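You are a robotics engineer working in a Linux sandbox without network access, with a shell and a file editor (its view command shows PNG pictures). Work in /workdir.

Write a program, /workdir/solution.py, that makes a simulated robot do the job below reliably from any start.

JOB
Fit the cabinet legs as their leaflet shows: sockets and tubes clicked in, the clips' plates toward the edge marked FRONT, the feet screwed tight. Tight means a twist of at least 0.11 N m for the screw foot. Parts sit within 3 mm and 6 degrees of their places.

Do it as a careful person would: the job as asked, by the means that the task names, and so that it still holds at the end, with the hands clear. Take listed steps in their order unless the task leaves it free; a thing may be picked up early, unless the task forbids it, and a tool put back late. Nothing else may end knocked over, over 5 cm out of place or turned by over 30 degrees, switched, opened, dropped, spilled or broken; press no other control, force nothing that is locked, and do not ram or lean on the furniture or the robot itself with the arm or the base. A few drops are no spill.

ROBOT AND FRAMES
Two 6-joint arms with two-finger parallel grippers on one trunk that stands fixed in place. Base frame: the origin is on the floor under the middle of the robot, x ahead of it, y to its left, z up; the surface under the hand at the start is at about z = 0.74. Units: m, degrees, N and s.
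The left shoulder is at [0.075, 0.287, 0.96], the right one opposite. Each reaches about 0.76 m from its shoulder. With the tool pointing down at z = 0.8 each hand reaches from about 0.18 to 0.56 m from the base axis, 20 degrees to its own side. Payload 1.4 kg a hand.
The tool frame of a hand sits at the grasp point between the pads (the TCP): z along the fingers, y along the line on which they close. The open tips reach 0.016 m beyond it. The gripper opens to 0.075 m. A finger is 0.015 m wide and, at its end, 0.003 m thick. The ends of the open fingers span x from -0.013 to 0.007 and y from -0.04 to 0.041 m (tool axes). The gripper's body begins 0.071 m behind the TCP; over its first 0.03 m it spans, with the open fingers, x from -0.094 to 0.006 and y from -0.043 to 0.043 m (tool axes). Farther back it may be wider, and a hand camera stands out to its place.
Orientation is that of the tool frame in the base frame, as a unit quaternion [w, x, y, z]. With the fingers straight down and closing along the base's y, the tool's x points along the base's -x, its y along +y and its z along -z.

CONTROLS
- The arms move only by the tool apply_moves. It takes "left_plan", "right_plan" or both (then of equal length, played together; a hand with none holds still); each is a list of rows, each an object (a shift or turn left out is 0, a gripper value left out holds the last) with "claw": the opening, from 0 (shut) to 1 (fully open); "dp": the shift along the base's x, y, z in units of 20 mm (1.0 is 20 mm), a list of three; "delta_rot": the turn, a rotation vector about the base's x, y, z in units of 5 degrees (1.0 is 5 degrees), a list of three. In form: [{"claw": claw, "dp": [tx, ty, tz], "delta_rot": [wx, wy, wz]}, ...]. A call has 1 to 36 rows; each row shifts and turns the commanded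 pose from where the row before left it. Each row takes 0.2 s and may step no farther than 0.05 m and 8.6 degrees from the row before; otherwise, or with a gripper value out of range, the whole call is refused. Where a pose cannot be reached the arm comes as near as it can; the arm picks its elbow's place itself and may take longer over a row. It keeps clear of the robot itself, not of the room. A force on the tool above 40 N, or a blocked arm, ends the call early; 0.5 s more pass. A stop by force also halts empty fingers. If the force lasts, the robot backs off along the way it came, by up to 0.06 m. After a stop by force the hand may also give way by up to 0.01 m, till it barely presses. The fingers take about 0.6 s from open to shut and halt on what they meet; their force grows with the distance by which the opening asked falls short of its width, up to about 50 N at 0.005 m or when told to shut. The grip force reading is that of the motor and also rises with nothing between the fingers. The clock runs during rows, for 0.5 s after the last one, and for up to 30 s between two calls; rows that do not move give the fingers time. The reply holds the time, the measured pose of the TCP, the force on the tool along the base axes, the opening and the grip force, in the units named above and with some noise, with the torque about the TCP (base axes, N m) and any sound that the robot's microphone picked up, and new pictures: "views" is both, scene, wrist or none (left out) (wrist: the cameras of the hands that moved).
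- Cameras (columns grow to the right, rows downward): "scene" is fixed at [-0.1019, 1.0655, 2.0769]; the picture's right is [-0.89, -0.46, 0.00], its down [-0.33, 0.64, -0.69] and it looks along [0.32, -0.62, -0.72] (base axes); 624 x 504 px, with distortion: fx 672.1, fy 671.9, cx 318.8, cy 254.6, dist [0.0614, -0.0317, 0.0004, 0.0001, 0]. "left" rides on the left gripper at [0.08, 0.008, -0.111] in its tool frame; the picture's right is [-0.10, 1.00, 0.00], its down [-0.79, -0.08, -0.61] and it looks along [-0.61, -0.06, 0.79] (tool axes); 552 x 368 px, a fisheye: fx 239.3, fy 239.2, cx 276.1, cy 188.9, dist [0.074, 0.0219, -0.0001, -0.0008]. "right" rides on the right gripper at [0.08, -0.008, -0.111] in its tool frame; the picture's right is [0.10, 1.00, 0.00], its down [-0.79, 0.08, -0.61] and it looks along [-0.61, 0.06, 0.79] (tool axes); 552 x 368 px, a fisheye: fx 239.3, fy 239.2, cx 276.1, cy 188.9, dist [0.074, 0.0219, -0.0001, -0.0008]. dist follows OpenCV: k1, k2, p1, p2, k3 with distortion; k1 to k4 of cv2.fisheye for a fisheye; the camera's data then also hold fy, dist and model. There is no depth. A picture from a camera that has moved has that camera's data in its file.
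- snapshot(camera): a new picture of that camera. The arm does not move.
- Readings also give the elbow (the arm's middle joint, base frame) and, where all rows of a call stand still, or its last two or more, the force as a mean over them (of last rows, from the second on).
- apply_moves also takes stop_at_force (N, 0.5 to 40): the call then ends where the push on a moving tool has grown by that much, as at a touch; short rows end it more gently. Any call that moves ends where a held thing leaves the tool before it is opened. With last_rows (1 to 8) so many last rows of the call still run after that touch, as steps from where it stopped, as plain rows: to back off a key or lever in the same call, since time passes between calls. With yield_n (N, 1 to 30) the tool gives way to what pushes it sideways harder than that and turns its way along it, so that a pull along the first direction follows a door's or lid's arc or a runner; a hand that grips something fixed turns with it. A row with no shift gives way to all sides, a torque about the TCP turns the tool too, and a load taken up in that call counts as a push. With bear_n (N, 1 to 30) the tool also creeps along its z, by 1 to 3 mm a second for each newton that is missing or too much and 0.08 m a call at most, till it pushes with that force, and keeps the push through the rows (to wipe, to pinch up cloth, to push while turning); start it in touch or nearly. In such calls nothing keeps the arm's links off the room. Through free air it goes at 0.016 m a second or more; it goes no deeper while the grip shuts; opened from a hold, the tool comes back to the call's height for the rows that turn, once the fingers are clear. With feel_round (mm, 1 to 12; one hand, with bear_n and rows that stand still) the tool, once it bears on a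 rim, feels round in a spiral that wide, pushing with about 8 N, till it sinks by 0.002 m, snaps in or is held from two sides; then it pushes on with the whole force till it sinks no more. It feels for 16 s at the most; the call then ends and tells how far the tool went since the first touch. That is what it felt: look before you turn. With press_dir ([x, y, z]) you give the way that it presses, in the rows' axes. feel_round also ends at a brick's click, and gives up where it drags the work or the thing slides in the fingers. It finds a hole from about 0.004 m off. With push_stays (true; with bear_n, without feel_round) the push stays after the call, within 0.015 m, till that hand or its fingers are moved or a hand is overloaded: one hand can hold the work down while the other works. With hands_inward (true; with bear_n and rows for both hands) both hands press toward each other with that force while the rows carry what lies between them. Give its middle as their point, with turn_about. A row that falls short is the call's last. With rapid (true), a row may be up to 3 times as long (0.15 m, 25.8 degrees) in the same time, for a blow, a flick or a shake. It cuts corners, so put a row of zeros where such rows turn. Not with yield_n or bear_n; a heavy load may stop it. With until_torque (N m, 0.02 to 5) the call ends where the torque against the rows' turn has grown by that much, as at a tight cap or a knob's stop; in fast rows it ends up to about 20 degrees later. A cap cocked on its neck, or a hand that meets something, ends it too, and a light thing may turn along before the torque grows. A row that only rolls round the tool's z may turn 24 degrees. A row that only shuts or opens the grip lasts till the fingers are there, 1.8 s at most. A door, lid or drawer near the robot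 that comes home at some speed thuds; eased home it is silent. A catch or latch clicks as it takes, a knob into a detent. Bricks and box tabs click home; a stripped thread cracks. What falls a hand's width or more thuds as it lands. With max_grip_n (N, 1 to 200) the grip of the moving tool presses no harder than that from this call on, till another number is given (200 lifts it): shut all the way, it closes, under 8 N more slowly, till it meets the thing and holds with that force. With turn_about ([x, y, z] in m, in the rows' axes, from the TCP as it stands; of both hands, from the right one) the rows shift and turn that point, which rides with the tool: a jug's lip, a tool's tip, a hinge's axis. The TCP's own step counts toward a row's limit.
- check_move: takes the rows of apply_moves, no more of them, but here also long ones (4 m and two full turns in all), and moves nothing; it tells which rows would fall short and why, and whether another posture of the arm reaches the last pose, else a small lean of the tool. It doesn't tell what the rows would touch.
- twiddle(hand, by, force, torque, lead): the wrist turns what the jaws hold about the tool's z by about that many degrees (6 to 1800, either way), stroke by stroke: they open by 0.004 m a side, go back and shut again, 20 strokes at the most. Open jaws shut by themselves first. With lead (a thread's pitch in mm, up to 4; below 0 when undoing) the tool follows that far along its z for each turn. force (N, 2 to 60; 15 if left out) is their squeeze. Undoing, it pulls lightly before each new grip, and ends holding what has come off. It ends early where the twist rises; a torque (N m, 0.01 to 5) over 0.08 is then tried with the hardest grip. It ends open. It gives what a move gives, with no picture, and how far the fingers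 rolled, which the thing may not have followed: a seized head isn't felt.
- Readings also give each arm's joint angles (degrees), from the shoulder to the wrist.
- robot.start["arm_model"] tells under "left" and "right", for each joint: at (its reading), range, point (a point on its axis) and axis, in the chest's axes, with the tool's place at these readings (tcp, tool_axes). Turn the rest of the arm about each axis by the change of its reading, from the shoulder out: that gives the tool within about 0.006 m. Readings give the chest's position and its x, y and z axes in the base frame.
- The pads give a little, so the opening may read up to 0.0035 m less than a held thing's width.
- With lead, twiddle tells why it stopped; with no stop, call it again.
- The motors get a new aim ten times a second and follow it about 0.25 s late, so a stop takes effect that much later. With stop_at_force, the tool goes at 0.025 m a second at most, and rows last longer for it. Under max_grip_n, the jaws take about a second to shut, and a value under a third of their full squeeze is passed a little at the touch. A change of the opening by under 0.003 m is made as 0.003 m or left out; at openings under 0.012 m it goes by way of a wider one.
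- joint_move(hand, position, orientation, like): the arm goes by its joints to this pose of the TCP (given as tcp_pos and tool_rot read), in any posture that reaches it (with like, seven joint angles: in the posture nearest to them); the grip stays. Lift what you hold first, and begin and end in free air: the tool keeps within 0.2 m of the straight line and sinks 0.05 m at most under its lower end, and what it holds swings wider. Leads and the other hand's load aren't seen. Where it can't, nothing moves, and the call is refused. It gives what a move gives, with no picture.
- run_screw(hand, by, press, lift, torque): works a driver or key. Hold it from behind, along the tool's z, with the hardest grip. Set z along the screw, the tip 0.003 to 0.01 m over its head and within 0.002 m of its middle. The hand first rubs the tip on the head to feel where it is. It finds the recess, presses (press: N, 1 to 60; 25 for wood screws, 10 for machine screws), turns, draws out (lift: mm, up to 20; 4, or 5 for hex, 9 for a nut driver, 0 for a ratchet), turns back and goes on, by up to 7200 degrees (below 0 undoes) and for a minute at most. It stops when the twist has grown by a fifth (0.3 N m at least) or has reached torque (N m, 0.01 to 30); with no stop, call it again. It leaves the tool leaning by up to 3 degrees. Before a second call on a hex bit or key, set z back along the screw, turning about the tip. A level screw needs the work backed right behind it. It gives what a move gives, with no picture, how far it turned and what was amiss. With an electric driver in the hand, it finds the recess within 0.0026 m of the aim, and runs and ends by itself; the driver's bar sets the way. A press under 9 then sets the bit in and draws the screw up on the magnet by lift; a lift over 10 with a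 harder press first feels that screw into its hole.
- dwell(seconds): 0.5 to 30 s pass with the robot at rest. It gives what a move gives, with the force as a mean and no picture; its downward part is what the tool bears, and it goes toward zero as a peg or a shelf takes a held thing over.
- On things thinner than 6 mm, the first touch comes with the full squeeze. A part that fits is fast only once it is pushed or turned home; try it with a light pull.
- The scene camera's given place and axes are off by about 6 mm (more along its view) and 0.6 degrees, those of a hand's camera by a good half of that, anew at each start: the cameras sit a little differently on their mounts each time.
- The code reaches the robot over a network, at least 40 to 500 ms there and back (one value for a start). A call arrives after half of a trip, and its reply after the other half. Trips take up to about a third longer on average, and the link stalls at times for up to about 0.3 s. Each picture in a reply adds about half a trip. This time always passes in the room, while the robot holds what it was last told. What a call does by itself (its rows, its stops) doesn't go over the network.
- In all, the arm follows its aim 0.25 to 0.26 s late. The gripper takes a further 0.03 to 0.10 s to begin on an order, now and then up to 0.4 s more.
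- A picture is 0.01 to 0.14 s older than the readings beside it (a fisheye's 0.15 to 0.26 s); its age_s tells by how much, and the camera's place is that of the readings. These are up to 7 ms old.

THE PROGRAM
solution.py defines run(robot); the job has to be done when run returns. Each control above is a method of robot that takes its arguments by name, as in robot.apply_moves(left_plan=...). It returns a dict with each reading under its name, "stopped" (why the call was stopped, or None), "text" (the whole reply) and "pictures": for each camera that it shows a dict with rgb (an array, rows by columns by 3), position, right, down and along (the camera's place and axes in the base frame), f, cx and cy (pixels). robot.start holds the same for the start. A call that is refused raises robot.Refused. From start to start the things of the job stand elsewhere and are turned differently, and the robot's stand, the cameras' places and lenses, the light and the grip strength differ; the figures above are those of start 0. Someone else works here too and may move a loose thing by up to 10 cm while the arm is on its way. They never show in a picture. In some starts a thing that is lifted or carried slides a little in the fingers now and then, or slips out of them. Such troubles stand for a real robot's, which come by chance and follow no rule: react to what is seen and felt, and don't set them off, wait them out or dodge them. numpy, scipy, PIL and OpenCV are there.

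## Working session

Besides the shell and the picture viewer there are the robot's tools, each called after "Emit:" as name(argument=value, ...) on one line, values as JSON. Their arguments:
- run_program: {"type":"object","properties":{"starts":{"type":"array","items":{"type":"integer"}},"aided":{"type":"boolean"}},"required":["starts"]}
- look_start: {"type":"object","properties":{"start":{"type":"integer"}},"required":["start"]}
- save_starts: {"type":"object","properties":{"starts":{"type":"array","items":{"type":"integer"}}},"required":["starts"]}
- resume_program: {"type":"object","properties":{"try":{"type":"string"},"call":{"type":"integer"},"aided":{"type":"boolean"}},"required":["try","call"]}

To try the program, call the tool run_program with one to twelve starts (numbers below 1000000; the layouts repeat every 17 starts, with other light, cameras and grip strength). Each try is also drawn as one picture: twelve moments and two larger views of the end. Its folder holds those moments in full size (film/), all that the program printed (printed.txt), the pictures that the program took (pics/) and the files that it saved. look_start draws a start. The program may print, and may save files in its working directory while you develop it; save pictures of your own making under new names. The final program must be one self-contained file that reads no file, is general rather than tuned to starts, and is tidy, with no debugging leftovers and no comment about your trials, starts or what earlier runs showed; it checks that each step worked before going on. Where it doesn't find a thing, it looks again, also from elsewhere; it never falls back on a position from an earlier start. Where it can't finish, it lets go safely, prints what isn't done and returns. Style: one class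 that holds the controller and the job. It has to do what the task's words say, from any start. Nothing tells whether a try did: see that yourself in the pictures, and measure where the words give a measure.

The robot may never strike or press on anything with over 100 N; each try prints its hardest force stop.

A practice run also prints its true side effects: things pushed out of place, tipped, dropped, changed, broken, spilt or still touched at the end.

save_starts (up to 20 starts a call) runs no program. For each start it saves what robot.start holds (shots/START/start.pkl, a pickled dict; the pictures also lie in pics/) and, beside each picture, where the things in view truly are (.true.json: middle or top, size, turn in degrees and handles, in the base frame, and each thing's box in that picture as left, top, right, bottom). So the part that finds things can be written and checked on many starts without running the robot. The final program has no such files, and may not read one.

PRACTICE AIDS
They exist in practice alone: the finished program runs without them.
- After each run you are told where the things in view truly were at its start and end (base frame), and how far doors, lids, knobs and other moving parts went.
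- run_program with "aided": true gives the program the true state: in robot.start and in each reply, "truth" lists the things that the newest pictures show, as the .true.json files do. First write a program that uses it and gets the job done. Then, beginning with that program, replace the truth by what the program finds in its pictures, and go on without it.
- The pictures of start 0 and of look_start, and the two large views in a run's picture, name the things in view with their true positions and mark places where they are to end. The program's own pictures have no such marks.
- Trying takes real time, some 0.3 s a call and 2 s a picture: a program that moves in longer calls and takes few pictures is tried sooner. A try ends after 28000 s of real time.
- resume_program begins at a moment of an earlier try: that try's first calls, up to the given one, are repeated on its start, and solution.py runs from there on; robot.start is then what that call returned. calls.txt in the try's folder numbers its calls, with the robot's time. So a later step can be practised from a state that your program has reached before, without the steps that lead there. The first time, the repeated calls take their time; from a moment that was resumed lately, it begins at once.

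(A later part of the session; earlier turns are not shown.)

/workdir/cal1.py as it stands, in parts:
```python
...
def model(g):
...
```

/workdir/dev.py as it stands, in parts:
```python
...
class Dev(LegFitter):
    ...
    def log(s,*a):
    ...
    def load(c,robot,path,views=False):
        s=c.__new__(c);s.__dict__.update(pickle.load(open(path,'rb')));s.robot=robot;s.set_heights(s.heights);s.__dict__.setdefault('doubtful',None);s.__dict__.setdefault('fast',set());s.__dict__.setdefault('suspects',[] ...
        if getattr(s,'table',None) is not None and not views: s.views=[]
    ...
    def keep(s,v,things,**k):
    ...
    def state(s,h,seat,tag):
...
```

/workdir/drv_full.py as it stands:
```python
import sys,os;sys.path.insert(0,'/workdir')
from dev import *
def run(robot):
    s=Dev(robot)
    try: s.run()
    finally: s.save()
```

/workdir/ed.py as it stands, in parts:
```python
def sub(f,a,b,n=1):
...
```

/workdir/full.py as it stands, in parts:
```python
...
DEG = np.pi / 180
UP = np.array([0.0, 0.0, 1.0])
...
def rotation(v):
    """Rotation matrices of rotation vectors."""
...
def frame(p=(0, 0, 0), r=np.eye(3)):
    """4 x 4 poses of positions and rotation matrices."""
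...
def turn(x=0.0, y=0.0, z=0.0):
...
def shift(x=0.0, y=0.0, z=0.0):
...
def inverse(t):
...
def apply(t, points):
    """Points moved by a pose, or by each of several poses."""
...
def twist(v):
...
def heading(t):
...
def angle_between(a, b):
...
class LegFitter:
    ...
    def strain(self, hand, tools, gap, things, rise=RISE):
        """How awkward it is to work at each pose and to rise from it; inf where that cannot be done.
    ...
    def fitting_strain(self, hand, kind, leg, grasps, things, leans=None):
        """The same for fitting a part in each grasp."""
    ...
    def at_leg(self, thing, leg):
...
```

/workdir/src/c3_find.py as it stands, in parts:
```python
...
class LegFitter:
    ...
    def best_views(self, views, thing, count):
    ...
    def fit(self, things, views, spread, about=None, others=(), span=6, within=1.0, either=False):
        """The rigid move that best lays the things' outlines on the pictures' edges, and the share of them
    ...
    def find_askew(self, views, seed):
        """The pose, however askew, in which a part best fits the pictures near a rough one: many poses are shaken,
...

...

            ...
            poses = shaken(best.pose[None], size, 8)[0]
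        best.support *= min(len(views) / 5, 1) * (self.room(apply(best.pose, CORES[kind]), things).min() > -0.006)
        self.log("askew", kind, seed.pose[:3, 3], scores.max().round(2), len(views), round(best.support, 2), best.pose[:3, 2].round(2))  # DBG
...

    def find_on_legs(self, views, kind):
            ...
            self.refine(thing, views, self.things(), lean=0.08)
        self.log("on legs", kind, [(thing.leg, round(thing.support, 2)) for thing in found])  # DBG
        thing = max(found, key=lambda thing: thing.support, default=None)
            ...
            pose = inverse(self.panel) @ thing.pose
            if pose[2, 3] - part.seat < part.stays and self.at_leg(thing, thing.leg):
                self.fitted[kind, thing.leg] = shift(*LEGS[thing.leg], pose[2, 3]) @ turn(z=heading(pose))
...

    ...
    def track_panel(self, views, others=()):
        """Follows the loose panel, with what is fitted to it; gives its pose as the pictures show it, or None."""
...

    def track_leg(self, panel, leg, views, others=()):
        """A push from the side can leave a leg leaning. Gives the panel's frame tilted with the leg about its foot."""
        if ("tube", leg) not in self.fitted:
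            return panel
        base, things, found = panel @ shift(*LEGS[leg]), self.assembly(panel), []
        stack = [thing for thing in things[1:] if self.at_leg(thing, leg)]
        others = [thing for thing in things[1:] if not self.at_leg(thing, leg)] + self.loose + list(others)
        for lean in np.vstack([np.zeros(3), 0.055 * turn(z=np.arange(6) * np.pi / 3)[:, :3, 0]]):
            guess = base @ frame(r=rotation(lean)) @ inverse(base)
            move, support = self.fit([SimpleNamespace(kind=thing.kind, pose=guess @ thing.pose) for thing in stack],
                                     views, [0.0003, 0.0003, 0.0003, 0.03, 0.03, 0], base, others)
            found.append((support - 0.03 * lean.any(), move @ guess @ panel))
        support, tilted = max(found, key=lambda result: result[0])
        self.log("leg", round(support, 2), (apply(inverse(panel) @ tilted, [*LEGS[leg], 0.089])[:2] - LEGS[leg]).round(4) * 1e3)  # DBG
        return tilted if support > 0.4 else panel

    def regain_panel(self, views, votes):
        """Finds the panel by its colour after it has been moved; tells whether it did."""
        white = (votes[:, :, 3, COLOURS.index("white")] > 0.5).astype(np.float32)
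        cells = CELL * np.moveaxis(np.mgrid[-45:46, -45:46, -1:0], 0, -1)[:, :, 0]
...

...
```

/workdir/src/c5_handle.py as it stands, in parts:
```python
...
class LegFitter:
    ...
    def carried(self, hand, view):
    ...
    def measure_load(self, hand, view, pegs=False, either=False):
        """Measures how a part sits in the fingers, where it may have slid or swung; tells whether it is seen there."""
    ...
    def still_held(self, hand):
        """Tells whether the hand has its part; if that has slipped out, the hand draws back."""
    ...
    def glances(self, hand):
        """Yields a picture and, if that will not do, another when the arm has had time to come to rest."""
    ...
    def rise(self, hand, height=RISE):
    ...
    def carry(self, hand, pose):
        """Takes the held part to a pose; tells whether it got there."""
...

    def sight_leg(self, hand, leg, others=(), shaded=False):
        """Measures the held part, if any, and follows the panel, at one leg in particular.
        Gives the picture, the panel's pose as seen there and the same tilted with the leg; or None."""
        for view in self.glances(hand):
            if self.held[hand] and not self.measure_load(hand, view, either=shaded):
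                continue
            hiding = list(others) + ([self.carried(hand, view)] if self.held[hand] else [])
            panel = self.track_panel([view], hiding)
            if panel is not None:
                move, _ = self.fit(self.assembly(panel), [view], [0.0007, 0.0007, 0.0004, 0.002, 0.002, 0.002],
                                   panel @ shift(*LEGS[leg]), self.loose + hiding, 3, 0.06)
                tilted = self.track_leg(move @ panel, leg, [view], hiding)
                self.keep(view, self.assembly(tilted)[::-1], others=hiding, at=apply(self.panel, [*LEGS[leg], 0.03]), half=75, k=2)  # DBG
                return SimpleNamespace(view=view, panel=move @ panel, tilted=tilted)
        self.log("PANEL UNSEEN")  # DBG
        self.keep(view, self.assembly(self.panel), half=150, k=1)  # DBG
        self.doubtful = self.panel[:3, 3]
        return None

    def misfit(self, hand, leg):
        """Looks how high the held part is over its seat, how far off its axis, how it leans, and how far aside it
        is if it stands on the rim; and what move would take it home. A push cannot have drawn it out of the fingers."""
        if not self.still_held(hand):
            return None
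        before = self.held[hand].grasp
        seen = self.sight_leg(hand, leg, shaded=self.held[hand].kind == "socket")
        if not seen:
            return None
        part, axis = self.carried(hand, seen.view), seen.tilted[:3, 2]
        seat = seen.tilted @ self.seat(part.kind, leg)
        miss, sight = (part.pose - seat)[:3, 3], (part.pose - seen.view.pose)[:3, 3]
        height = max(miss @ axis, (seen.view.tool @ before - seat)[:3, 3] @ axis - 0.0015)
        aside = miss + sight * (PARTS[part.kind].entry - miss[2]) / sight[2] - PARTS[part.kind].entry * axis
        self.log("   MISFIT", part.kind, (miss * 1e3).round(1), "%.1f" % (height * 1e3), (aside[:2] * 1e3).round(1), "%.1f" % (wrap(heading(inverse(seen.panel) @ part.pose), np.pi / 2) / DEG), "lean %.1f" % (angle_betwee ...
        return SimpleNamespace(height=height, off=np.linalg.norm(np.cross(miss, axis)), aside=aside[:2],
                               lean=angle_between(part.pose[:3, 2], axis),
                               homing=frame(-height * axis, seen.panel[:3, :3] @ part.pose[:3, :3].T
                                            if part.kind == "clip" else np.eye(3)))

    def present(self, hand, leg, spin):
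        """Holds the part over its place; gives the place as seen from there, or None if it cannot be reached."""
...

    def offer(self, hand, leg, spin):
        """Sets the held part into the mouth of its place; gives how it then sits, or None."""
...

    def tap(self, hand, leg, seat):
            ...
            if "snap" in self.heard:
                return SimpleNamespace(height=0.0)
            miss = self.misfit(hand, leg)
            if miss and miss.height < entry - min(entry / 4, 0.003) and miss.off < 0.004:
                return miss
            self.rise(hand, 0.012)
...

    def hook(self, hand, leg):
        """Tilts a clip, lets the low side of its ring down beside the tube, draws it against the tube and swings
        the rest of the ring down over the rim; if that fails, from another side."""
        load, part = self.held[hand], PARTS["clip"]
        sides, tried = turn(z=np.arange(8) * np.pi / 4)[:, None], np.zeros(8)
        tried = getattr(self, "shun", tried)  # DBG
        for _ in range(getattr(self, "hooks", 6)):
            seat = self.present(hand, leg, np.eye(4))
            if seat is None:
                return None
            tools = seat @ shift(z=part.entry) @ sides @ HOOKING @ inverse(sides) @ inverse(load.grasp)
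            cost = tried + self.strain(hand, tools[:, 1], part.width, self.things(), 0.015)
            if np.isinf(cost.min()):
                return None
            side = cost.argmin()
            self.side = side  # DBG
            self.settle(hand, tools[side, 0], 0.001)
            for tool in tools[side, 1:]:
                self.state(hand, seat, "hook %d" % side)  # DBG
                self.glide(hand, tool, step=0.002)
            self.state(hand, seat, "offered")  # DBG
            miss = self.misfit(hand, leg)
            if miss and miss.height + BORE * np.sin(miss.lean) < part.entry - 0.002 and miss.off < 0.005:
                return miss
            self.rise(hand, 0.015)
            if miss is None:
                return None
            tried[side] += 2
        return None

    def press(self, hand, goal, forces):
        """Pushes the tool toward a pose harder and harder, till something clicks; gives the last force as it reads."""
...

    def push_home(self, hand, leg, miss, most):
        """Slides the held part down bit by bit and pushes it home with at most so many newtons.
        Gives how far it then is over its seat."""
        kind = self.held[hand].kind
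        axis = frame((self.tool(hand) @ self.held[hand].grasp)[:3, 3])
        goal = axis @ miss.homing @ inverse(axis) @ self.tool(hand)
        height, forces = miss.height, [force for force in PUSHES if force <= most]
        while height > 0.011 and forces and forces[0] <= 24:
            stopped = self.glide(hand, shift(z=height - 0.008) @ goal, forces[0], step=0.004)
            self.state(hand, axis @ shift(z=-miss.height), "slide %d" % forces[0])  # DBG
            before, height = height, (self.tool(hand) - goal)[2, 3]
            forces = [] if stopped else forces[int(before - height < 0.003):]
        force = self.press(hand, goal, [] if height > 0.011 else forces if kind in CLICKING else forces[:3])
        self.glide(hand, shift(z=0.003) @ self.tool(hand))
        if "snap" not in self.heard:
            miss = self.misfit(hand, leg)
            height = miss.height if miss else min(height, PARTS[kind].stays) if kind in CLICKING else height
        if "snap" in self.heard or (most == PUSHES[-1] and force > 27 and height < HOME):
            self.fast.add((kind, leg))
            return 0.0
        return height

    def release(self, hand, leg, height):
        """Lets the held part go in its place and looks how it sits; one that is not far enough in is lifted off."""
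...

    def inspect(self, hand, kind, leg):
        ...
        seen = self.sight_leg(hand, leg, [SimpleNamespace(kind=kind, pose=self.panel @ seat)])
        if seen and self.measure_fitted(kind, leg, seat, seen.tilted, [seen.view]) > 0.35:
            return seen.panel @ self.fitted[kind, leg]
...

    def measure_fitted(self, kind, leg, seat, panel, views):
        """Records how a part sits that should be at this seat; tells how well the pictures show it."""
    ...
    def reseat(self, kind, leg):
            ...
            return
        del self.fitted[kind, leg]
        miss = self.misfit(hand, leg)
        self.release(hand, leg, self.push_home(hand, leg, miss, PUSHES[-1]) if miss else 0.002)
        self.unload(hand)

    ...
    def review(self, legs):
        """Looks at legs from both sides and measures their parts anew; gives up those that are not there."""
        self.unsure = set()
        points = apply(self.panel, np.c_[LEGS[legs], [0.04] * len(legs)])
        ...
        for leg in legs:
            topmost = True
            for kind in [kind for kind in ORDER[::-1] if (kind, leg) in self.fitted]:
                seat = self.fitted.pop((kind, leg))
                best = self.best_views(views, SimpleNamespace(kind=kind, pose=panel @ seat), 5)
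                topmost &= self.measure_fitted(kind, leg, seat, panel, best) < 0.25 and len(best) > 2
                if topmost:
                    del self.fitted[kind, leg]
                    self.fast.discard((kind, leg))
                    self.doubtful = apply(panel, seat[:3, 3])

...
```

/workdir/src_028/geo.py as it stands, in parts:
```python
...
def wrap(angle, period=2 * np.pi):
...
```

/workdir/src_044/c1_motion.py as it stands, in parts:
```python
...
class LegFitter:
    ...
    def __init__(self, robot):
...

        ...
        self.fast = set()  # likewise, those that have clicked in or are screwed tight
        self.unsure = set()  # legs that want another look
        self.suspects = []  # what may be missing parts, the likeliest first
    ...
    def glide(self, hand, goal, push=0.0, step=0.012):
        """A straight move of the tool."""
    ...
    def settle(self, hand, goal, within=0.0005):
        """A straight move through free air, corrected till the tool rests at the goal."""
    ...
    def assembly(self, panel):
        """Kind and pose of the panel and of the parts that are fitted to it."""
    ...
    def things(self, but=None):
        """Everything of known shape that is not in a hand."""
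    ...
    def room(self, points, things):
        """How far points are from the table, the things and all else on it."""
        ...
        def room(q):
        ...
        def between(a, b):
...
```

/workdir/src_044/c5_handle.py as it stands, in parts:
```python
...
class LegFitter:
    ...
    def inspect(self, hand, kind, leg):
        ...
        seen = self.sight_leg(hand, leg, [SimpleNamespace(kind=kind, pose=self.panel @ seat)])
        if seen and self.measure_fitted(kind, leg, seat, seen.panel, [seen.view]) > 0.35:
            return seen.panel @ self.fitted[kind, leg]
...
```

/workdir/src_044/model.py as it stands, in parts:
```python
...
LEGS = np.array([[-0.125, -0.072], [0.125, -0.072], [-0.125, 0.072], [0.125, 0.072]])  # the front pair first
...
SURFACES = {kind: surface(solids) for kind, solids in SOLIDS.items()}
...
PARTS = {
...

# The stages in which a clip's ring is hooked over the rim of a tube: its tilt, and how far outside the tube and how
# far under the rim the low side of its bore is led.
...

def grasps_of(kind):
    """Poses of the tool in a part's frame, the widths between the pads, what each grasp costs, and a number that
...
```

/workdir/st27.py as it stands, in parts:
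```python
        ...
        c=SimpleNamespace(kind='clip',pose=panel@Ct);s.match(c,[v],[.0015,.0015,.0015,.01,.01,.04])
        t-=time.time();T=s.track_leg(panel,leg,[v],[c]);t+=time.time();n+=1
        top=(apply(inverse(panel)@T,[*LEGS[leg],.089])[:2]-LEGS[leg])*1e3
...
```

Emit:
resume_program(try="044_start84", call=401, aided=true)

```text
start 84: the program ran to its end; ended at 1234 s after 298 calls; force stops 0; side effects: wl clip1 is still touched; picture: runs/046_start84/film.png
truly, at the start (base frame, m): cabinet floor panel middle [0.382, -0.05, 0.749], turned 90.0 degrees; plinth clip middle [0.267, 0.292, 0.751], turned -58.0 degrees; plinth clip middle [0.228, 0.206, 0.751], turned -91.0 degrees; leg socket middle [0.518, 0.273, 0.759], turned -102.0 degrees; leg tube middle [0.392, 0.169, 0.782], turned -89.0 degrees; screw foot middle [0.209, -0.293, 0.759], turned 35.0 degrees; leg socket middle [0.479, -0.476, 0.759], turned -86.0 degrees; leg tube middle [0.412, 0.268, 0.756], turned -80.0 degrees; screw foot middle [0.265, -0.437, 0.759], turned -73.0 degrees; leg socket middle [0.525, 0.182, 0.759], turned -67.0 degrees; leg tube middle [0.316, 0.16, 0.782], turned -79.0 degrees; screw foot middle [0.576, -0.378, 0.759], turned -171.0 degrees; leg socket middle [0.588, -0.275, 0.759], turned -99.0 degrees; leg tube middle [0.34, 0.293, 0.782], turned -71.0 degrees; screw foot middle [0.5, -0.282, 0.759], turned -27.0 degrees; thick pine block middle [0.345, -0.33, 0.753], turned -90.0 degrees
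truly, at the end (base frame, m): cabinet floor panel middle [0.381, -0.05, 0.749], turned 90.0 degrees; plinth clip middle [0.46, 0.075, 0.797], turned 91.0 degrees; plinth clip middle [0.46, -0.172, 0.878], turned 101.0 degrees; leg socket middle [0.453, 0.075, 0.767], turned 180.0 degrees; leg tube middle [0.309, 0.076, 0.805], turned -13.0 degrees; screw foot middle [0.209, -0.293, 0.759], turned 35.0 degrees; leg socket middle [0.451, -0.175, 0.767], turned 90.0 degrees; leg tube middle [0.308, -0.174, 0.805], turned 105.0 degrees; screw foot middle [0.265, -0.437, 0.759], turned -73.0 degrees; leg socket middle [0.309, 0.076, 0.767], turned 0.0 degrees; leg tube middle [0.451, -0.175, 0.805], turned -4.0 degrees; screw foot middle [0.576, -0.378, 0.759], turned -171.0 degrees; leg socket middle [0.307, -0.174, 0.767], turned 180.0 degrees; leg tube middle [0.453, 0.075, 0.805], turned 5.0 degrees; screw foot middle [0.5, -0.282, 0.759], turned -27.0 degrees; thick pine block middle [0.345, -0.33, 0.753], turned -90.0 degrees
{'B': '+++++++++-', 'C': '++++++++++', 'E': '++++++++++'}
```

Emit:
resume_program(try="044_start85", call=353, aided=true)

```text
start 85: the program ran to its end; ended at 1288 s after 309 calls; force stops 0; side effects: wl clip0 is still touched; picture: runs/047_start85/film.png
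truly, at the start (base frame, m): cabinet floor panel middle [0.422, -0.001, 0.749], turned -101.0 degrees; plinth clip middle [0.289, 0.318, 0.751], turned 157.0 degrees; plinth clip middle [0.277, 0.241, 0.751], turned -96.0 degrees; leg socket middle [0.58, 0.339, 0.759], turned -115.0 degrees; leg tube middle [0.445, 0.237, 0.782], turned -73.0 degrees; screw foot middle [0.278, -0.299, 0.759], turned -65.0 degrees; leg socket middle [0.634, -0.274, 0.759], turned -96.0 degrees; leg tube middle [0.454, 0.308, 0.782], turned -85.0 degrees; screw foot middle [0.537, -0.353, 0.759], turned 65.0 degrees; leg socket middle [0.568, 0.247, 0.759], turned -81.0 degrees; leg tube middle [0.373, 0.271, 0.782], turned -88.0 degrees; screw foot middle [0.549, -0.438, 0.759], turned -87.0 degrees; leg socket middle [0.521, -0.259, 0.759], turned 128.0 degrees; leg tube middle [0.368, 0.341, 0.782], turned -71.0 degrees; screw foot middle [0.418, -0.415, 0.759], turned 55.0 degrees; thick pine block middle [0.395, -0.28, 0.753], turned -90.0 degrees
truly, at the end (base frame, m): cabinet floor panel middle [0.44, 0.006, 0.749], turned -106.0 degrees; plinth clip middle [0.398, 0.147, 0.879], turned -95.0 degrees; plinth clip middle [0.277, 0.241, 0.751], turned -96.0 degrees; leg socket middle [0.546, 0.106, 0.767], turned -16.0 degrees; leg tube middle [0.407, 0.146, 0.805], turned 1.0 degrees; screw foot middle [0.278, -0.299, 0.759], turned -65.0 degrees; leg socket middle [0.337, -0.094, 0.767], turned -16.0 degrees; leg tube middle [0.337, -0.094, 0.805], turned 19.0 degrees; screw foot middle [0.537, -0.353, 0.759], turned 65.0 degrees; leg socket middle [0.407, 0.146, 0.767], turned -106.0 degrees; leg tube middle [0.546, 0.106, 0.805], turned -90.0 degrees; screw foot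 middle [0.549, -0.438, 0.759], turned -87.0 degrees; leg socket middle [0.475, -0.134, 0.767], turned -106.0 degrees; leg tube middle [0.475, -0.134, 0.805], turned -58.0 degrees; screw foot middle [0.418, -0.415, 0.759], turned 55.0 degrees; green lever breaker middle [0.375, -0.49, 0.778], turned -93.0 degrees
{'B': '--+-+--+++', 'C': '++-+++-+++', 'E': '+-+++-++-+'}
```

```bash
cd /workdir; grep RESULT runs/047_start85/dbg.txt | awk '{printf "%s:%s:%s:%s ",$4,$8,substr($9,1,1),$10}'; echo; python3 st22.py 047 | sed 's/np.float64//g; s/[()]//g' | cut -c1-190; grep -E " panel " runs/047_start85/dbg.txt | awk '{gsub(/[][]/," ");printf "%s,%s ",$5,$6}'
```

```text
B:-106:F:0 C:-117:T:0 E:-117:T:0 B:28:F:0 C:17:T:0 E:16:F:0 B:164:T:0 C:152:F:0 E:152:T:0 B:-61:F:0 C:-72:T:0 E:-72:T:0 B:73:T:0 C:62:T:0 E:62:T:1 B:-150:F:0 C:-162:T:0 E:-162:F:0 B:-16:F:0 C:-27:F:0 E:-27:T:0 B:119:T:0 C:107:T:0 E:108:T:0 B:-105:T:0 C:-117:T:0 E:-117:F:0 B:28:T:0 C:17:T:0 E:18:T:0 
runs/047_start85
369 l side 0 rel 107.0 tilts 1 0 true along/across/z [-0.8  0.2 49. ] z [61.6, 60.6, 58.4, 55.4] across [-0.8, 0.0, 0.0, -0.1] along [4.6, -0.9, -1.5, -1.1]
378 l side 0 rel 96.0 tilts 1 0 true along/across/z [-0.1  0.5 48. ] z [60.1, 58.8, 56.6, 54.1] across [-1.7, -0.7, 0.5, -0.1] along [3.7, 0.3, -1.9, -1.6]
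387 l side 0 rel 97.0 tilts 1 0 true along/across/z [-0.   0.4 48. ] z [61.6, 60.3, 58.7, 54.7] across [-1.3, 0.1, 0.5, 0.7] along [5.2, -0.3, -0.6, -1.0]
396 l side 3 rel 108.0 tilts 1 0 true along/across/z [-0.1 -0.6 49. ] z [61.6, 60.9, 58.7, 55.4] across [-0.0, -0.5, -0.9, -0.5] along [3.2, -1.3, -1.4, -1.6]
408 l side 3 rel 97.0 tilts 1 0 true along/across/z [-0.5  0.3 47. ] z [62.4, 60.0, 58.0, 54.1] across [-1.7, 0.7, 0.3, 0.1] along [3.5, -2.5, -2.5, -2.1]
417 l side 3 rel 96.0 tilts 1 0 true along/across/z [-0.4  0.4 48. ] z [63.7, 61.2, 58.8, 55.1] across [1.0, 0.8, 0.4, 0.4] along [3.0, -1.1, -0.6, -1.7]
428 l side 6 rel 109.0 tilts 0 0 true along/across/z [-0.4  0.6 49. ] z [62.7, 61.1, 58.6, 55.6] across [0.0, -0.7, -0.0, -0.1] along [5.5, 0.2, -0.6, -1.0]
439 l side 6 rel 97.0 tilts 0 0 true along/across/z [-0.5  0.1 48. ] z [62.9, 60.5, 57.7, 54.5] across [-1.4, 1.4, 1.2, 0.6] along [5.2, -0.8, -1.5, -1.2]
450 l side 6 rel 96.0 tilts 0 0 true along/across/z [-0.5  0.1 48. ] z [63.2, 61.8, 58.6, 54.9] across [-1.5, -0.7, -0.1, 0.1] along [5.0, -0.5, 1.8, -0.1]
461 l side 1 rel 108.0 tilts 1 0 true along/across/z [-0.7 -0.5 49. ] z [61.8, 60.7, 58.6, 56.3] across [-0.9, -0.3, 0.5, 0.4] along [4.5, -1.5, -1.2, -0.8]
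471 l side 1 rel 97.0 tilts 1 0 true along/across/z [-0.2  0.8 48. ] z [62.0, 59.5, 57.3, 54.8] across [-1.4, -1.4, 0.9, 0.0] along [4.4, -0.6, -1.4, -0.9]
482 l side 1 rel 97.0 tilts 1 0 true along/across/z [-0.8 -0.  48. ] z [62.2, 61.2, 58.7, 54.9] across [-1.1, -0.1, 0.8, 0.7] along [4.9, -0.9, 0.5, -0.8]
491 l side 4 rel 108.0 tilts 1 0 true along/across/z [ 0.   0.8 49. ] z [63.1, 60.9, 58.4, 55.2] across [0.3, -0.2, -0.7, -0.6] along [3.7, -1.5, -1.3, -1.2]
503 l side 4 rel 96.0 tilts 1 0 true along/across/z [-0.3  0.5 48. ] z [59.9, 59.8, 58.3, 54.3] across [0.5, -0.4, -0.3, -0.4] along [3.4, -1.6, -3.0, -2.0]
512 l side 4 rel 96.0 tilts 0 1 true along/across/z [-0.4 -0.5 48. ] z [62.0, 61.8, 58.1, 54.3] across [-0.8, -0.2, 0.6, -0.5] along [3.9, -1.9, -0.8, -2.0]
523 l side 7 rel 108.0 tilts 1 0 true along/across/z [ 2.  -0.1 53. ] z [60.7, 60.1, 59.6, 60.0] across [0.4, 0.6, -0.1, -0.4] along [5.1, 1.6, 0.6, 0.8]
534 l side 7 rel 97.0 tilts 1 0 true along/across/z [-0.6 -0.1 48. ] z [61.5, 59.8, 58.2, 55.3] across [0.2, 0.7, 0.9, 0.5] along [4.0, 0.1, -2.0, -1.2]
544 l side 7 rel 96.0 tilts 1 0 true along/across/z [ 0.  -0.8 49. ] z [62.3, 61.9, 59.4, 55.4] across [0.6, 1.2, 0.7, 0.4] along [4.0, -0.6, -1.0, -0.9]
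554 l side 2 rel 108.0 tilts 1 0 true along/across/z [ 0.2  0.1 49. ] z [62.2, 60.0, 58.0, 55.6] across [0.8, 0.9, 0.2, -0.2] along [5.1, -0.6, -0.1, -0.0]
563 l side 2 rel 97.0 tilts 2 0 true along/across/z [-0.5 -0.6 48. ] z [59.9, 59.1, 57.8, 54.9] across [-0.7, 0.3, 0.8, 0.0] along [2.3, -0.7, -1.1, -1.1]
573 l side 2 rel 97.0 tilts 1 0 true along/across/z [-0.5 -0.6 48. ] z [63.3, 60.0, 58.2, 54.7] across [-1.0, 0.8, 0.2, -0.1] along [2.7, -1.5, 0.1, -1.7]
583 l side 5 rel 108.0 tilts 1 0 true along/across/z [-0.  -0.2 49. ] z [63.0, 62.0, 58.7, 55.9] across [-0.3, 0.1, 0.6, 0.4] along [4.2, -1.8, -2.0, -1.9]
592 l side 5 rel 97.0 tilts 0 0 true along/across/z [ 0.1 -0.6 48. ] z [61.7, 61.6, 58.4, 55.4] across [0.3, 0.8, 1.0, 0.4] along [4.9, -2.3, -1.3, -1.4]
601 l side 5 rel 97.0 tilts 0 0 true along/across/z [ 0.7  0.1 48. ] z [63.4, 61.9, 59.0, 55.6] across [-0.4, -0.2, -0.1, 0.0] along [3.8, -1.3, -0.2, -1.4]
611 l side 0 rel 108.0 tilts 1 0 true along/across/z [-0.7 -1.1 50. ] z [62.2, 61.1, 58.7, 56.1] across [-0.5, -0.4, -0.2, -0.3] along [4.1, -1.7, -1.5, -1.5]
620 l side 0 rel 96.0 tilts 2 0 true along/across/z [-0.4 -0.6 49. ] z [63.0, 60.8, 58.3, 55.6] across [-1.5, 0.3, 0.1, -0.3] along [3.9, -0.5, -1.6, -1.3]
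629 l side 0 rel 96.0 tilts 0 0 true along/across/z [-0.4 -0.6 48. ] z [61.5, 59.9, 57.5, 54.3] across [-2.5, -0.6, 1.2, 0.0] along [4.4, -1.1, -0.5, -1.4]
639 l side 3 rel 107.0 tilts 1 0 true along/across/z [-0.7  0.5 49. ] z [62.6, 60.7, 58.0, 55.5] across [1.0, -0.7, -0.9, -0.8] along [2.4, -2.5, -2.1, -2.0]
650 l side 3 rel 96.0 tilts 1 0 true along/across/z [-0.8 -0.  48. ] z [60.9, 59.2, 57.6, 54.5] across [-1.5, -0.9, -0.4, -0.5] along [2.7, -1.1, -1.7, -1.4]
661 l side 3 rel 97.0 tilts 1 0 true along/across/z [-0.9 -0.1 48. ] z [63.1, 60.6, 58.1, 55.1] across [-1.1, 0.2, -0.7, -0.6] along [3.6, -1.8, -0.1, -1.6]
0.7,-0.8 -1.3,-0.7 1.3,0.8 -1.9,-0.4 1.1,0.6 -1.6,1. 0.1,1.1 0.9,-1.1 -1.7,2. 1.6,-1.7 -1.8,2.3 0.9,-1.4 -0.3,0.9 -0.8,0.8 -0.4,-0.9 0.2,1. 0.4,0.1 -0.2,0.6 -1.5,0.6 -1.5,0.7 0.4,1.1 -1.,-0.7 1.,1.3 -1.9,0.3 1.7,-0.7 0.7,0.5 -1.9,0.1 1.9,0.4 -3.,1.5 1.6,0.3 -2.1,0.2 -1.8,1.3 1.5,-0.7 -0.8,1.2 0.9,-1.2 -0.7,1.3 1.6,-2.3 0.,0.4 0.3,0.7 -0.1,-0.8 -0.,1.1 -0.1,-1. -1.,1.6 1.2,0.3 -2.1,-0.1 1.1,0.7 -0.,-1.5 0.6,1.2 -1.6,0.4 -1.7,0.1 1.2,0.9 -1.6,-0.1 2.3,-0.9 -1.7,0.4 0.3,-0. 1.9,-0.7 -1.5,0.7 1.3,-0.7 -1.8,2. 1.,-0.1 
```

```bash
cd /workdir; for r in 045_start86 046_start84 047_start85; do grep -E "MISFIT|RESULT" runs/$r/dbg.txt | sed -E 's/ +/ /g' | awk '/MISFIT/{m=$0} /RESULT/{if($9=="False") print m}' | cut -c1-100; done; python3 st22.py 045 | awk '{print $11,$12,$13,$14,$15}' | sed 's/.*\[//' | tr '\n' ' ' | cut -c1-10; for r in 045 046; do python3 st22.py $r | sed -E 's/.*across\/z \[([^]]*)\].*/\1/' | awk '{printf "%s ",$3}'; echo; done; grep -h MISFIT runs/04[5-7]*/dbg.txt | sed -E 's/.*\] ([0-9.]+) \[.*/\1/' | sort -n | tr '\n' ' '
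```

```text
#437 807s MISFIT clip [-0.4 -1.3 61.1] 61.1 [-0.6 -1.8] -0.4 lean 0.7
#543 961s MISFIT clip [ 0.3 -0.2 60.7] 60.7 [0.5 0.1] -0.0 lean 0.8
#551 972s MISFIT clip [ 3. -3.6 61.4] 61.4 [ 3.4 -3.9] -0.1 lean 1.7
#626 1081s MISFIT clip [-1.3 -2.1 60.6] 60.6 [-1.9 -2.2] -0.3 lean 1.1
#666 1139s MISFIT clip [ 1. 0.1 61.3] 61.3 [2. 0.2] -0.4 lean 0.9
#676 1152s MISFIT clip [ 0.3 -0.9 56.8] 56.8 [-4.9 2.2] -0.5 lean 6.8
#677 1200s MISFIT clip [ 1.1 -0.8 60.1] 60.1 [ 0.5 -1.1] -0.2 lean 0.4
#369 799s MISFIT clip [-1.5 0.1 57.1] 56.9 [-8.8 0.8] 0.3 lean 4.4
#396 845s MISFIT clip [-1.8 -2.3 56.5] 56.1 [-9.3 -5.5] 0.3 lean 5.9
#417 880s MISFIT clip [-1.5 -1.4 56.1] 55.9 [-8.6 -4.3] 11.8 lean 3.9
#439 916s MISFIT clip [-1.9 -0.2 55. ] 54.7 [-11.2 -1. ] 11.5 lean 3.9
#461 952s MISFIT clip [-2.5 0. 56.8] 56.5 [-10. 1.1] 0.0 lean 4.7
#523 1055s MISFIT clip [-2. -1.4 60.8] 60.8 [-1.4 -0.8] -0.0 lean 1.1
#544 1090s MISFIT clip [-2. 0.3 56.7] 56.5 [-9.5 0.2] 11.7 lean 3.8
#554 1107s MISFIT clip [-1.9 0.4 56.8] 56.6 [-8.6 1.4] 0.4 lean 3.8
#563 1122s MISFIT clip [-2. 0.1 56. ] 55.7 [-10.2 0. ] 11.3 lean 5.2
#629 1233s MISFIT clip [-2.1 -0.2 56.1] 55.9 [-9.8 -0.1] 11.7 lean 3.7
     -0.4 
 49. 48. 49. 54. 48. 47. 48. 48. 49. 48. 49. 49. 49. 47. 53. 54. 48. 48. 48. 49. 49. 48. 48. 54. 49. 47. 47. 54. 48. 48. 49. 49. 
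 49. 48. 48. 48. 47. 49. 49. 48. 48. 48. 48. 48. 49. 49. 48. 49. 48. 48. 49. 48. 48. 49. 48. 48. 49. 47. 47. 53. 48. 49. 
54.2 54.3 54.4 54.5 54.6 54.6 54.7 54.7 54.7 54.7 54.7 54.7 54.7 54.8 54.8 54.9 54.9 54.9 54.9 55.0 55.0 55.0 55.0 55.1 55.1 55.2 55.2 55.2 55.2 55.2 55.2 55.2 55.2 55.3 55.3 55.3 55.3 55.4 55.4 55.5 55.6 55.6 55.7 55.7 55.7 55.8 55.8 55.8 55.8 55.8 55.8 55.8 55.8 55.9 55.9 55.9 55.9 55.9 55.9 55.9 55.9 55.9 55.9 56.0 56.1 56.1 56.1 56.1 56.1 56.2 56.3 56.3 56.3 56.4 56.4 56.4 56.4 56.5 56.5 56.6 56.6 56.8 56.8 56.9 57.0 60.1 60.6 60.7 60.8 61.1 61.3 61.4 
```

```bash
cd /workdir; cat > e1.py <<'E'
from ed import *
f='src/c5_handle.py'
between(f,'    def sight_leg(','    def offer(','''    def sight_leg(self, hand, leg, others=(), shaded=False):
        """Measures the held part, if any, and follows the panel, at one leg in particular.
        Gives the picture and the panel's pose as seen there, or None."""
        for view in self.glances(hand):
            if self.held[hand] and not self.measure_load(hand, view, either=shaded):
                continue
            hiding = list(others) + ([self.carried(hand, view)] if self.held[hand] else [])
            panel = self.track_panel([view], hiding)
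            if panel is not None:
                move, _ = self.fit(self.assembly(panel), [view], [0.0007, 0.0007, 0.0004, 0.002, 0.002, 0.002],
                                   panel @ shift(*LEGS[leg]), self.loose + hiding, 3, 0.06)
                self.keep(view, self.assembly(move @ panel), others=hiding, at=apply(self.panel, [*LEGS[leg], 0.03]), half=75, k=2)  # DBG
                return SimpleNamespace(view=view, panel=move @ panel)
        self.log("PANEL UNSEEN")  # DBG
        self.keep(view, self.assembly(self.panel), half=150, k=1)  # DBG
        self.doubtful = self.panel[:3, 3]
        return None

    def misfit(self, hand, leg):
        """Looks how high the held part is over its seat, how far off its axis, whether it has entered its place, how
        far aside it is if it stands on the rim, and where the tool must go to take it home."""
        if not self.still_held(hand):
            return None
        kind, before = self.held[hand].kind, self.held[hand].grasp
        seen = self.sight_leg(hand, leg, shaded=kind == "socket")
        if not seen:
            return None
        pose, seat = self.carried(hand, seen.view).pose, seen.panel @ self.tilts[leg] @ self.seat(kind, leg)
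        miss, sight, axis, entry = (pose - seat)[:3, 3], (pose - seen.view.pose)[:3, 3], seat[:3, 2], PARTS[kind].entry
        height = max(miss @ axis, (seen.view.tool @ before - seat)[:3, 3] @ axis - 0.0015)  # no push draws it out
        off, aside = np.linalg.norm(np.cross(miss, axis)), miss + sight * (entry - miss[2]) / sight[2] - entry * axis
        sunk, righting = entry - height, np.eye(3)
        if kind == "clip":
            sunk -= BORE * np.sin(angle_between(pose[:3, 2], axis))
            righting = seen.panel[:3, :3] @ pose[:3, :3].T
        middle = frame((self.tool(hand) @ self.held[hand].grasp)[:3, 3])
        self.log("   MISFIT", kind, (miss * 1e3).round(1), "%.1f" % (height * 1e3), (aside[:2] * 1e3).round(1), "%.1f" % (wrap(heading(inverse(seen.panel) @ pose), np.pi / 2) / DEG), "lean %.1f" % (angle_between(pose[:3, 2], axis) / DEG))  # DBG
        return SimpleNamespace(height=height, off=off, aside=aside[:2],
                               entered=sunk > min(entry / 4, 0.003) and off < 0.004 + 0.003 * (kind == "clip"),
                               home=middle @ frame(-height * axis, righting) @ inverse(middle) @ self.tool(hand))

    def present(self, hand, leg, spin):
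        """Holds the part over its place; gives its seat as seen from there, or None if that cannot be reached."""
        load = self.held[hand]
        seat = self.seat(load.kind, leg) @ spin
        over = shift(z=PARTS[load.kind].entry + 0.015) @ self.panel @ seat
        seen = self.carry(hand, over) and self.sight_leg(hand, leg)
        grasps = spin @ inverse(load.grasp[None])
        if not seen or np.isinf(self.fitting_strain(hand, load.kind, leg, grasps, self.things())):
            return None
        self.track_leg(seen.panel, leg, [seen.view], [self.carried(hand, seen.view)])
        return seen.panel @ self.tilts[leg] @ seat

''')
sub(f,'''            if miss and miss.height < entry - min(entry / 4, 0.003) and miss.off < 0.004:
''','''            if miss and miss.entered:
''')
sub(f,'''                return SimpleNamespace(height=0.0)
''','''                return SimpleNamespace(height=0.0, home=self.tool(hand))
''')
between(f,'    def hook(','    def press(','''    def hook(self, hand, leg):
        """Tilts a clip, lets the low side of its ring down beside the tube, draws it against the tube and swings
        the rest of the ring down over the rim, twisting it to and fro; if that fails, from another side."""
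        load, part = self.held[hand], PARTS["clip"]
        sides, tried = np.arange(8)[:, None] * np.pi / 4, np.zeros(8)
        stages = turn(z=sides) @ HOOKING @ turn(z=-sides)
        for _ in range(6):
            seat = self.present(hand, leg, np.eye(4))
            if seat is None:
                return None
            tools = seat @ shift(z=part.entry) @ stages @ inverse(load.grasp)
            cost = tried + np.max([self.strain(hand, tools[:, i], part.width, self.things(), 0.015) for i in (1, 2)], 0)
            if np.isinf(cost.min()):
                return None
            side = cost.argmin()
            self.settle(hand, tools[side, 0], 0.001)
            for tool in tools[side, 1:]:
                self.state(hand, seat, "hook %d" % side)  # DBG
                self.glide(hand, tool, step=0.002)
            self.state(hand, seat, "offered")  # DBG
            miss = self.misfit(hand, leg)
            if miss and miss.entered:
                return miss
            self.rise(hand, 0.02)
            if miss is None:
                return None
            tried[side] += 2
        return None

''')
between(f,'    def push_home(','    def release(','''    def push_home(self, hand, leg, miss, most):
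        """Slides the held part down bit by bit, harder where it sticks though it is seen to have entered, and pushes
        it home with at most so many newtons. Gives how far it then is over its seat."""
        kind, goal, height = self.held[hand].kind, miss.home, miss.height
        forces = [force for force in PUSHES if force <= most]
        while height > 0.011 and forces and forces[0] <= 24:
            stopped = self.glide(hand, shift(z=height - 0.008) @ goal, forces[0], step=0.004)
            self.state(hand, goal @ (self.held[hand].grasp), "slide %d" % forces[0])  # DBG
            before, height = height, (self.tool(hand) - goal)[2, 3]
            if stopped or before - height < 0.003:
                miss = self.misfit(hand, leg)
                forces = forces[1:] if miss and miss.entered and not stopped else []
        force = self.press(hand, goal, [] if height > 0.011 else forces if kind in CLICKING else forces[:3])
        self.glide(hand, shift(z=0.003) @ self.tool(hand))
        if "snap" not in self.heard:
            miss = self.misfit(hand, leg)
            height = miss.height if miss else min(height, PARTS[kind].stays) if kind in CLICKING else height
        if "snap" in self.heard or (most == PUSHES[-1] and force > 27 and height < HOME):
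            self.fast.add((kind, leg))
            return 0.0
        return height

''')
sub(f,'self.measure_fitted(kind, leg, seat, seen.tilted, [seen.view]) > 0.35:','self.measure_fitted(kind, leg, seat, seen.panel, [seen.view]) > 0.35:')
sub(f,'''        del self.fitted[kind, leg]
        miss = self.misfit(hand, leg)
''','''        del self.fitted[kind, leg]
        self.tilts[leg] = np.eye(4)
        miss = self.misfit(hand, leg)
''')
sub(f,'''        """Looks at legs from both sides and measures their parts anew; gives up those that are not there."""''','''        """Looks at legs from both sides and measures their parts anew; gives up those that are not there.
        The foot of a leg that leans is to be gripped and turned again, which rights the leg."""''')
sub(f,'''            topmost = True
            for kind in [kind for kind in ORDER[::-1] if (kind, leg) in self.fitted]:
                seat = self.fitted.pop((kind, leg))
                best = self.best_views(views, SimpleNamespace(kind=kind, pose=panel @ seat), 5)
                topmost &= self.measure_fitted(kind, leg, seat, panel, best) < 0.25 and len(best) > 2
''','''            topmost = True
            best = self.best_views(views, SimpleNamespace(kind="tube", pose=panel @ self.seat("tube", leg)), 6)
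            if self.track_leg(panel, leg, best) > 1.5 * DEG:
                self.fast.discard(("foot", leg))
            for kind in [kind for kind in ORDER[::-1] if (kind, leg) in self.fitted]:
                seat = self.fitted.pop((kind, leg))
                topmost &= self.measure_fitted(kind, leg, seat, panel @ self.tilts[leg], best) < 0.25 and len(best) > 2
''')
f='src/c3_find.py'
between(f,'    def track_leg(','    def regain_panel(','''    def track_leg(self, panel, leg, views, others=()):
        """A push from the side can leave a leg leaning. Records how it is tilted, and tells by what angle."""
        base, parts = shift(*LEGS[leg]), self.assembly(panel)[1:]
        stack = [part for part in parts if self.at_leg(part, leg)]
        others = [part for part in parts if not self.at_leg(part, leg)] + self.loose + list(others)
        leans = np.vstack([np.zeros(3), 0.055 * turn(z=np.arange(6) * np.pi / 3)[:, :3, 0]])
        best, self.tilts[leg] = 0.4, np.eye(4)
        for lean in leans if ("tube", leg) in self.fitted else ():
            guess = panel @ base @ frame(r=rotation(lean)) @ inverse(panel @ base)
            move, support = self.fit([SimpleNamespace(kind=part.kind, pose=guess @ part.pose) for part in stack],
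                                     views, [0.0003, 0.0003, 0.0003, 0.03, 0.03, 0], panel @ base, others)
            tilt = inverse(panel) @ move @ guess @ panel
            support -= 1.2 * angle_between(tilt[:3, 2], UP)
            if support > best:
                best, self.tilts[leg] = support, tilt
        self.log("leg", leg, round(best, 2), (apply(self.tilts[leg], [*LEGS[leg], 0.089])[:2] - LEGS[leg]).round(4) * 1e3)  # DBG
        return angle_between(self.tilts[leg][:3, 2], UP)

''')
sub(f,'''(self.room(apply(best.pose, CORES[kind]), things).min() > -0.006)''','''(self.room(apply(best.pose, SURFACES[kind]), things).min() > -0.006)''')
sub(f,'''        self.log("on legs", kind,''','''        if found and max(thing.support for thing in found) < 0.45:
            found = [SimpleNamespace(**vars(self.find_askew(views, seed)), leg=seed.leg) for seed in found[:12:4]]
        self.log("on legs", kind,''')
sub(f,'''            if pose[2, 3] - part.seat < part.stays and self.at_leg(thing, thing.leg):''','''            if pose[2, 3] - part.seat < part.stays and pose[2, 2] > 0.95 and self.at_leg(thing, thing.leg):''')
sub('src/c1_motion.py','''        self.unsure = set()  # legs''','''        self.tilts = [np.eye(4) for _ in LEGS]  # how each leg was last seen to lean, in the panel's frame
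        self.unsure = set()  # legs''')
between('src/model.py','# The stages in which a clip','def grasps_of','''# The stages in which a clip's ring is hooked over the rim of a tube: its tilt, how far outside the tube and how far
# under the rim the low side of its bore is led, and its twist.
BORE = 0.0166
HOOKING = np.array([shift(0.01585 + outside, 0, -under) @ turn(y=tilt * DEG) @ shift(x=-BORE) @ turn(z=twisted * DEG)
                    for tilt, outside, under, twisted in (
                        (17, 0.004, -0.003, -12), (17, 0.004, 0.0045, -12), (17, -0.004, 0.0045, 12),
                        (8, -0.004, 0.006, -12), (0, -0.003, 0.008, 12), (0, 0, 0.01, 0))])


''')
sub('dev.py',"s.__dict__.setdefault('doubtful',None);","s.__dict__.setdefault('doubtful',None);s.__dict__.setdefault('tilts',[np.eye(4) for _ in LEGS]);")
E
python3 e1.py; python3 build.py; cat st19.py; sed -i 's/T=s.track_leg(panel,leg,\[v\],\[c\])/s.track_leg(panel,leg,[v],[c]);T=panel@s.tilts[leg]/' st27.py; python3 st27.py 86 84 85 83 87 88 89 | cut -d' ' -f4,6 | tr '\n' ';'
```

```text
from rv import *
s=load(sys.argv[1],sys.argv[2]);a,b=int(sys.argv[3]),int(sys.argv[4])
f=[f for f in sorted(glob.glob(s.dir+'/st/*.pkl')) if int(f.split('/')[-1][:4])>=b][0];m=Dev.load(None,f)
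V=[view(s,r.call) for r in s.rec if a<r.call<=b];m.lens=s.lens
print(len(V),[(t['centre'],t['tilt'],t['yaw']) for t in {tuple(t['centre']):t for v in V for t in v.truth if t['tilt']>20}.values()])
m.loose=[t for t in m.loose if not(t.kind=='socket' and abs(t.pose[2,2])<.9)];n=len(m.loose)
if len(sys.argv)>5: RESTS[sys.argv[5]]=RESTS[sys.argv[5]][:1]+RESTS[sys.argv[5]][2:];m.loose=[t for t in m.loose if not(t.kind==sys.argv[5] and abs(t.pose[2,2])<.9)];n=len(m.loose)
votes,_=m.votes(V);t0=time.time();m.find_things(V,votes);print('%.0fs'%(time.time()-t0),[(p.kind,round(p.support,2),int(np.arccos(p.pose[2,2])/DEG),p.pose[:3,3].round(3)) for p in m.loose[n:]])
ims=[m.overlay(v,[p],half=40,k=3) for p in m.loose[n:] for v in m.best_views(V,p,4)]
if ims: mont.mont(ims,'/workdir/pics/m.png',4)
0 0.2;0 0.3;1 0.1;1 0.7;3 2.7;3 2.5;2 1.5;2 0.9;2 2.1;3 3.1;3 3.3;0 0.1;0 0.2;3 3.4;4 4.2;4 4.9;3 3.5;2 1.9;0 0.4;3 3.1;2 1.9;0 0.3;3 1.8;0 0.2;1 0.4;0 0.2;0 0.2;1 0.2;0 0.1;0 0.2;0 0.5;0.0973017446456417;
```

```bash
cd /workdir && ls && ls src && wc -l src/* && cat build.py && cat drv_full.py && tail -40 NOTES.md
```

```text
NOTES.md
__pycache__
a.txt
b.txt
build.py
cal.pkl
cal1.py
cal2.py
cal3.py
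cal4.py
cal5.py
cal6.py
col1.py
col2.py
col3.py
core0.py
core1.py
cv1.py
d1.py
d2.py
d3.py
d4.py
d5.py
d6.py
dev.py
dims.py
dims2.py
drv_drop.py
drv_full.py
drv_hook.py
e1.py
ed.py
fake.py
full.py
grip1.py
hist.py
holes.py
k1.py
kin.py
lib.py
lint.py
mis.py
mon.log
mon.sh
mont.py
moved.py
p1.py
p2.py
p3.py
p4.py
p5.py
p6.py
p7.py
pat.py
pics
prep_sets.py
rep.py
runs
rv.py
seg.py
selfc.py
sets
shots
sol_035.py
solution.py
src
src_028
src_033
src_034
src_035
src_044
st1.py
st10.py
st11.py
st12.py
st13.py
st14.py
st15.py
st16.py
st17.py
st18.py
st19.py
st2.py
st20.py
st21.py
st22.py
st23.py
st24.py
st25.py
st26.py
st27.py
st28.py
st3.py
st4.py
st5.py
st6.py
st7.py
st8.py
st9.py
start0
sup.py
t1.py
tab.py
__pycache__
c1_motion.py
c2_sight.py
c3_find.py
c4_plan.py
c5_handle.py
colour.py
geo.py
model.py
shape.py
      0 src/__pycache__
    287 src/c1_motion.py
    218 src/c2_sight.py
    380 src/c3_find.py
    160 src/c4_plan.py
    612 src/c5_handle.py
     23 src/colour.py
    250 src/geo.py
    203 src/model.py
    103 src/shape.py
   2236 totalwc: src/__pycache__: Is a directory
```

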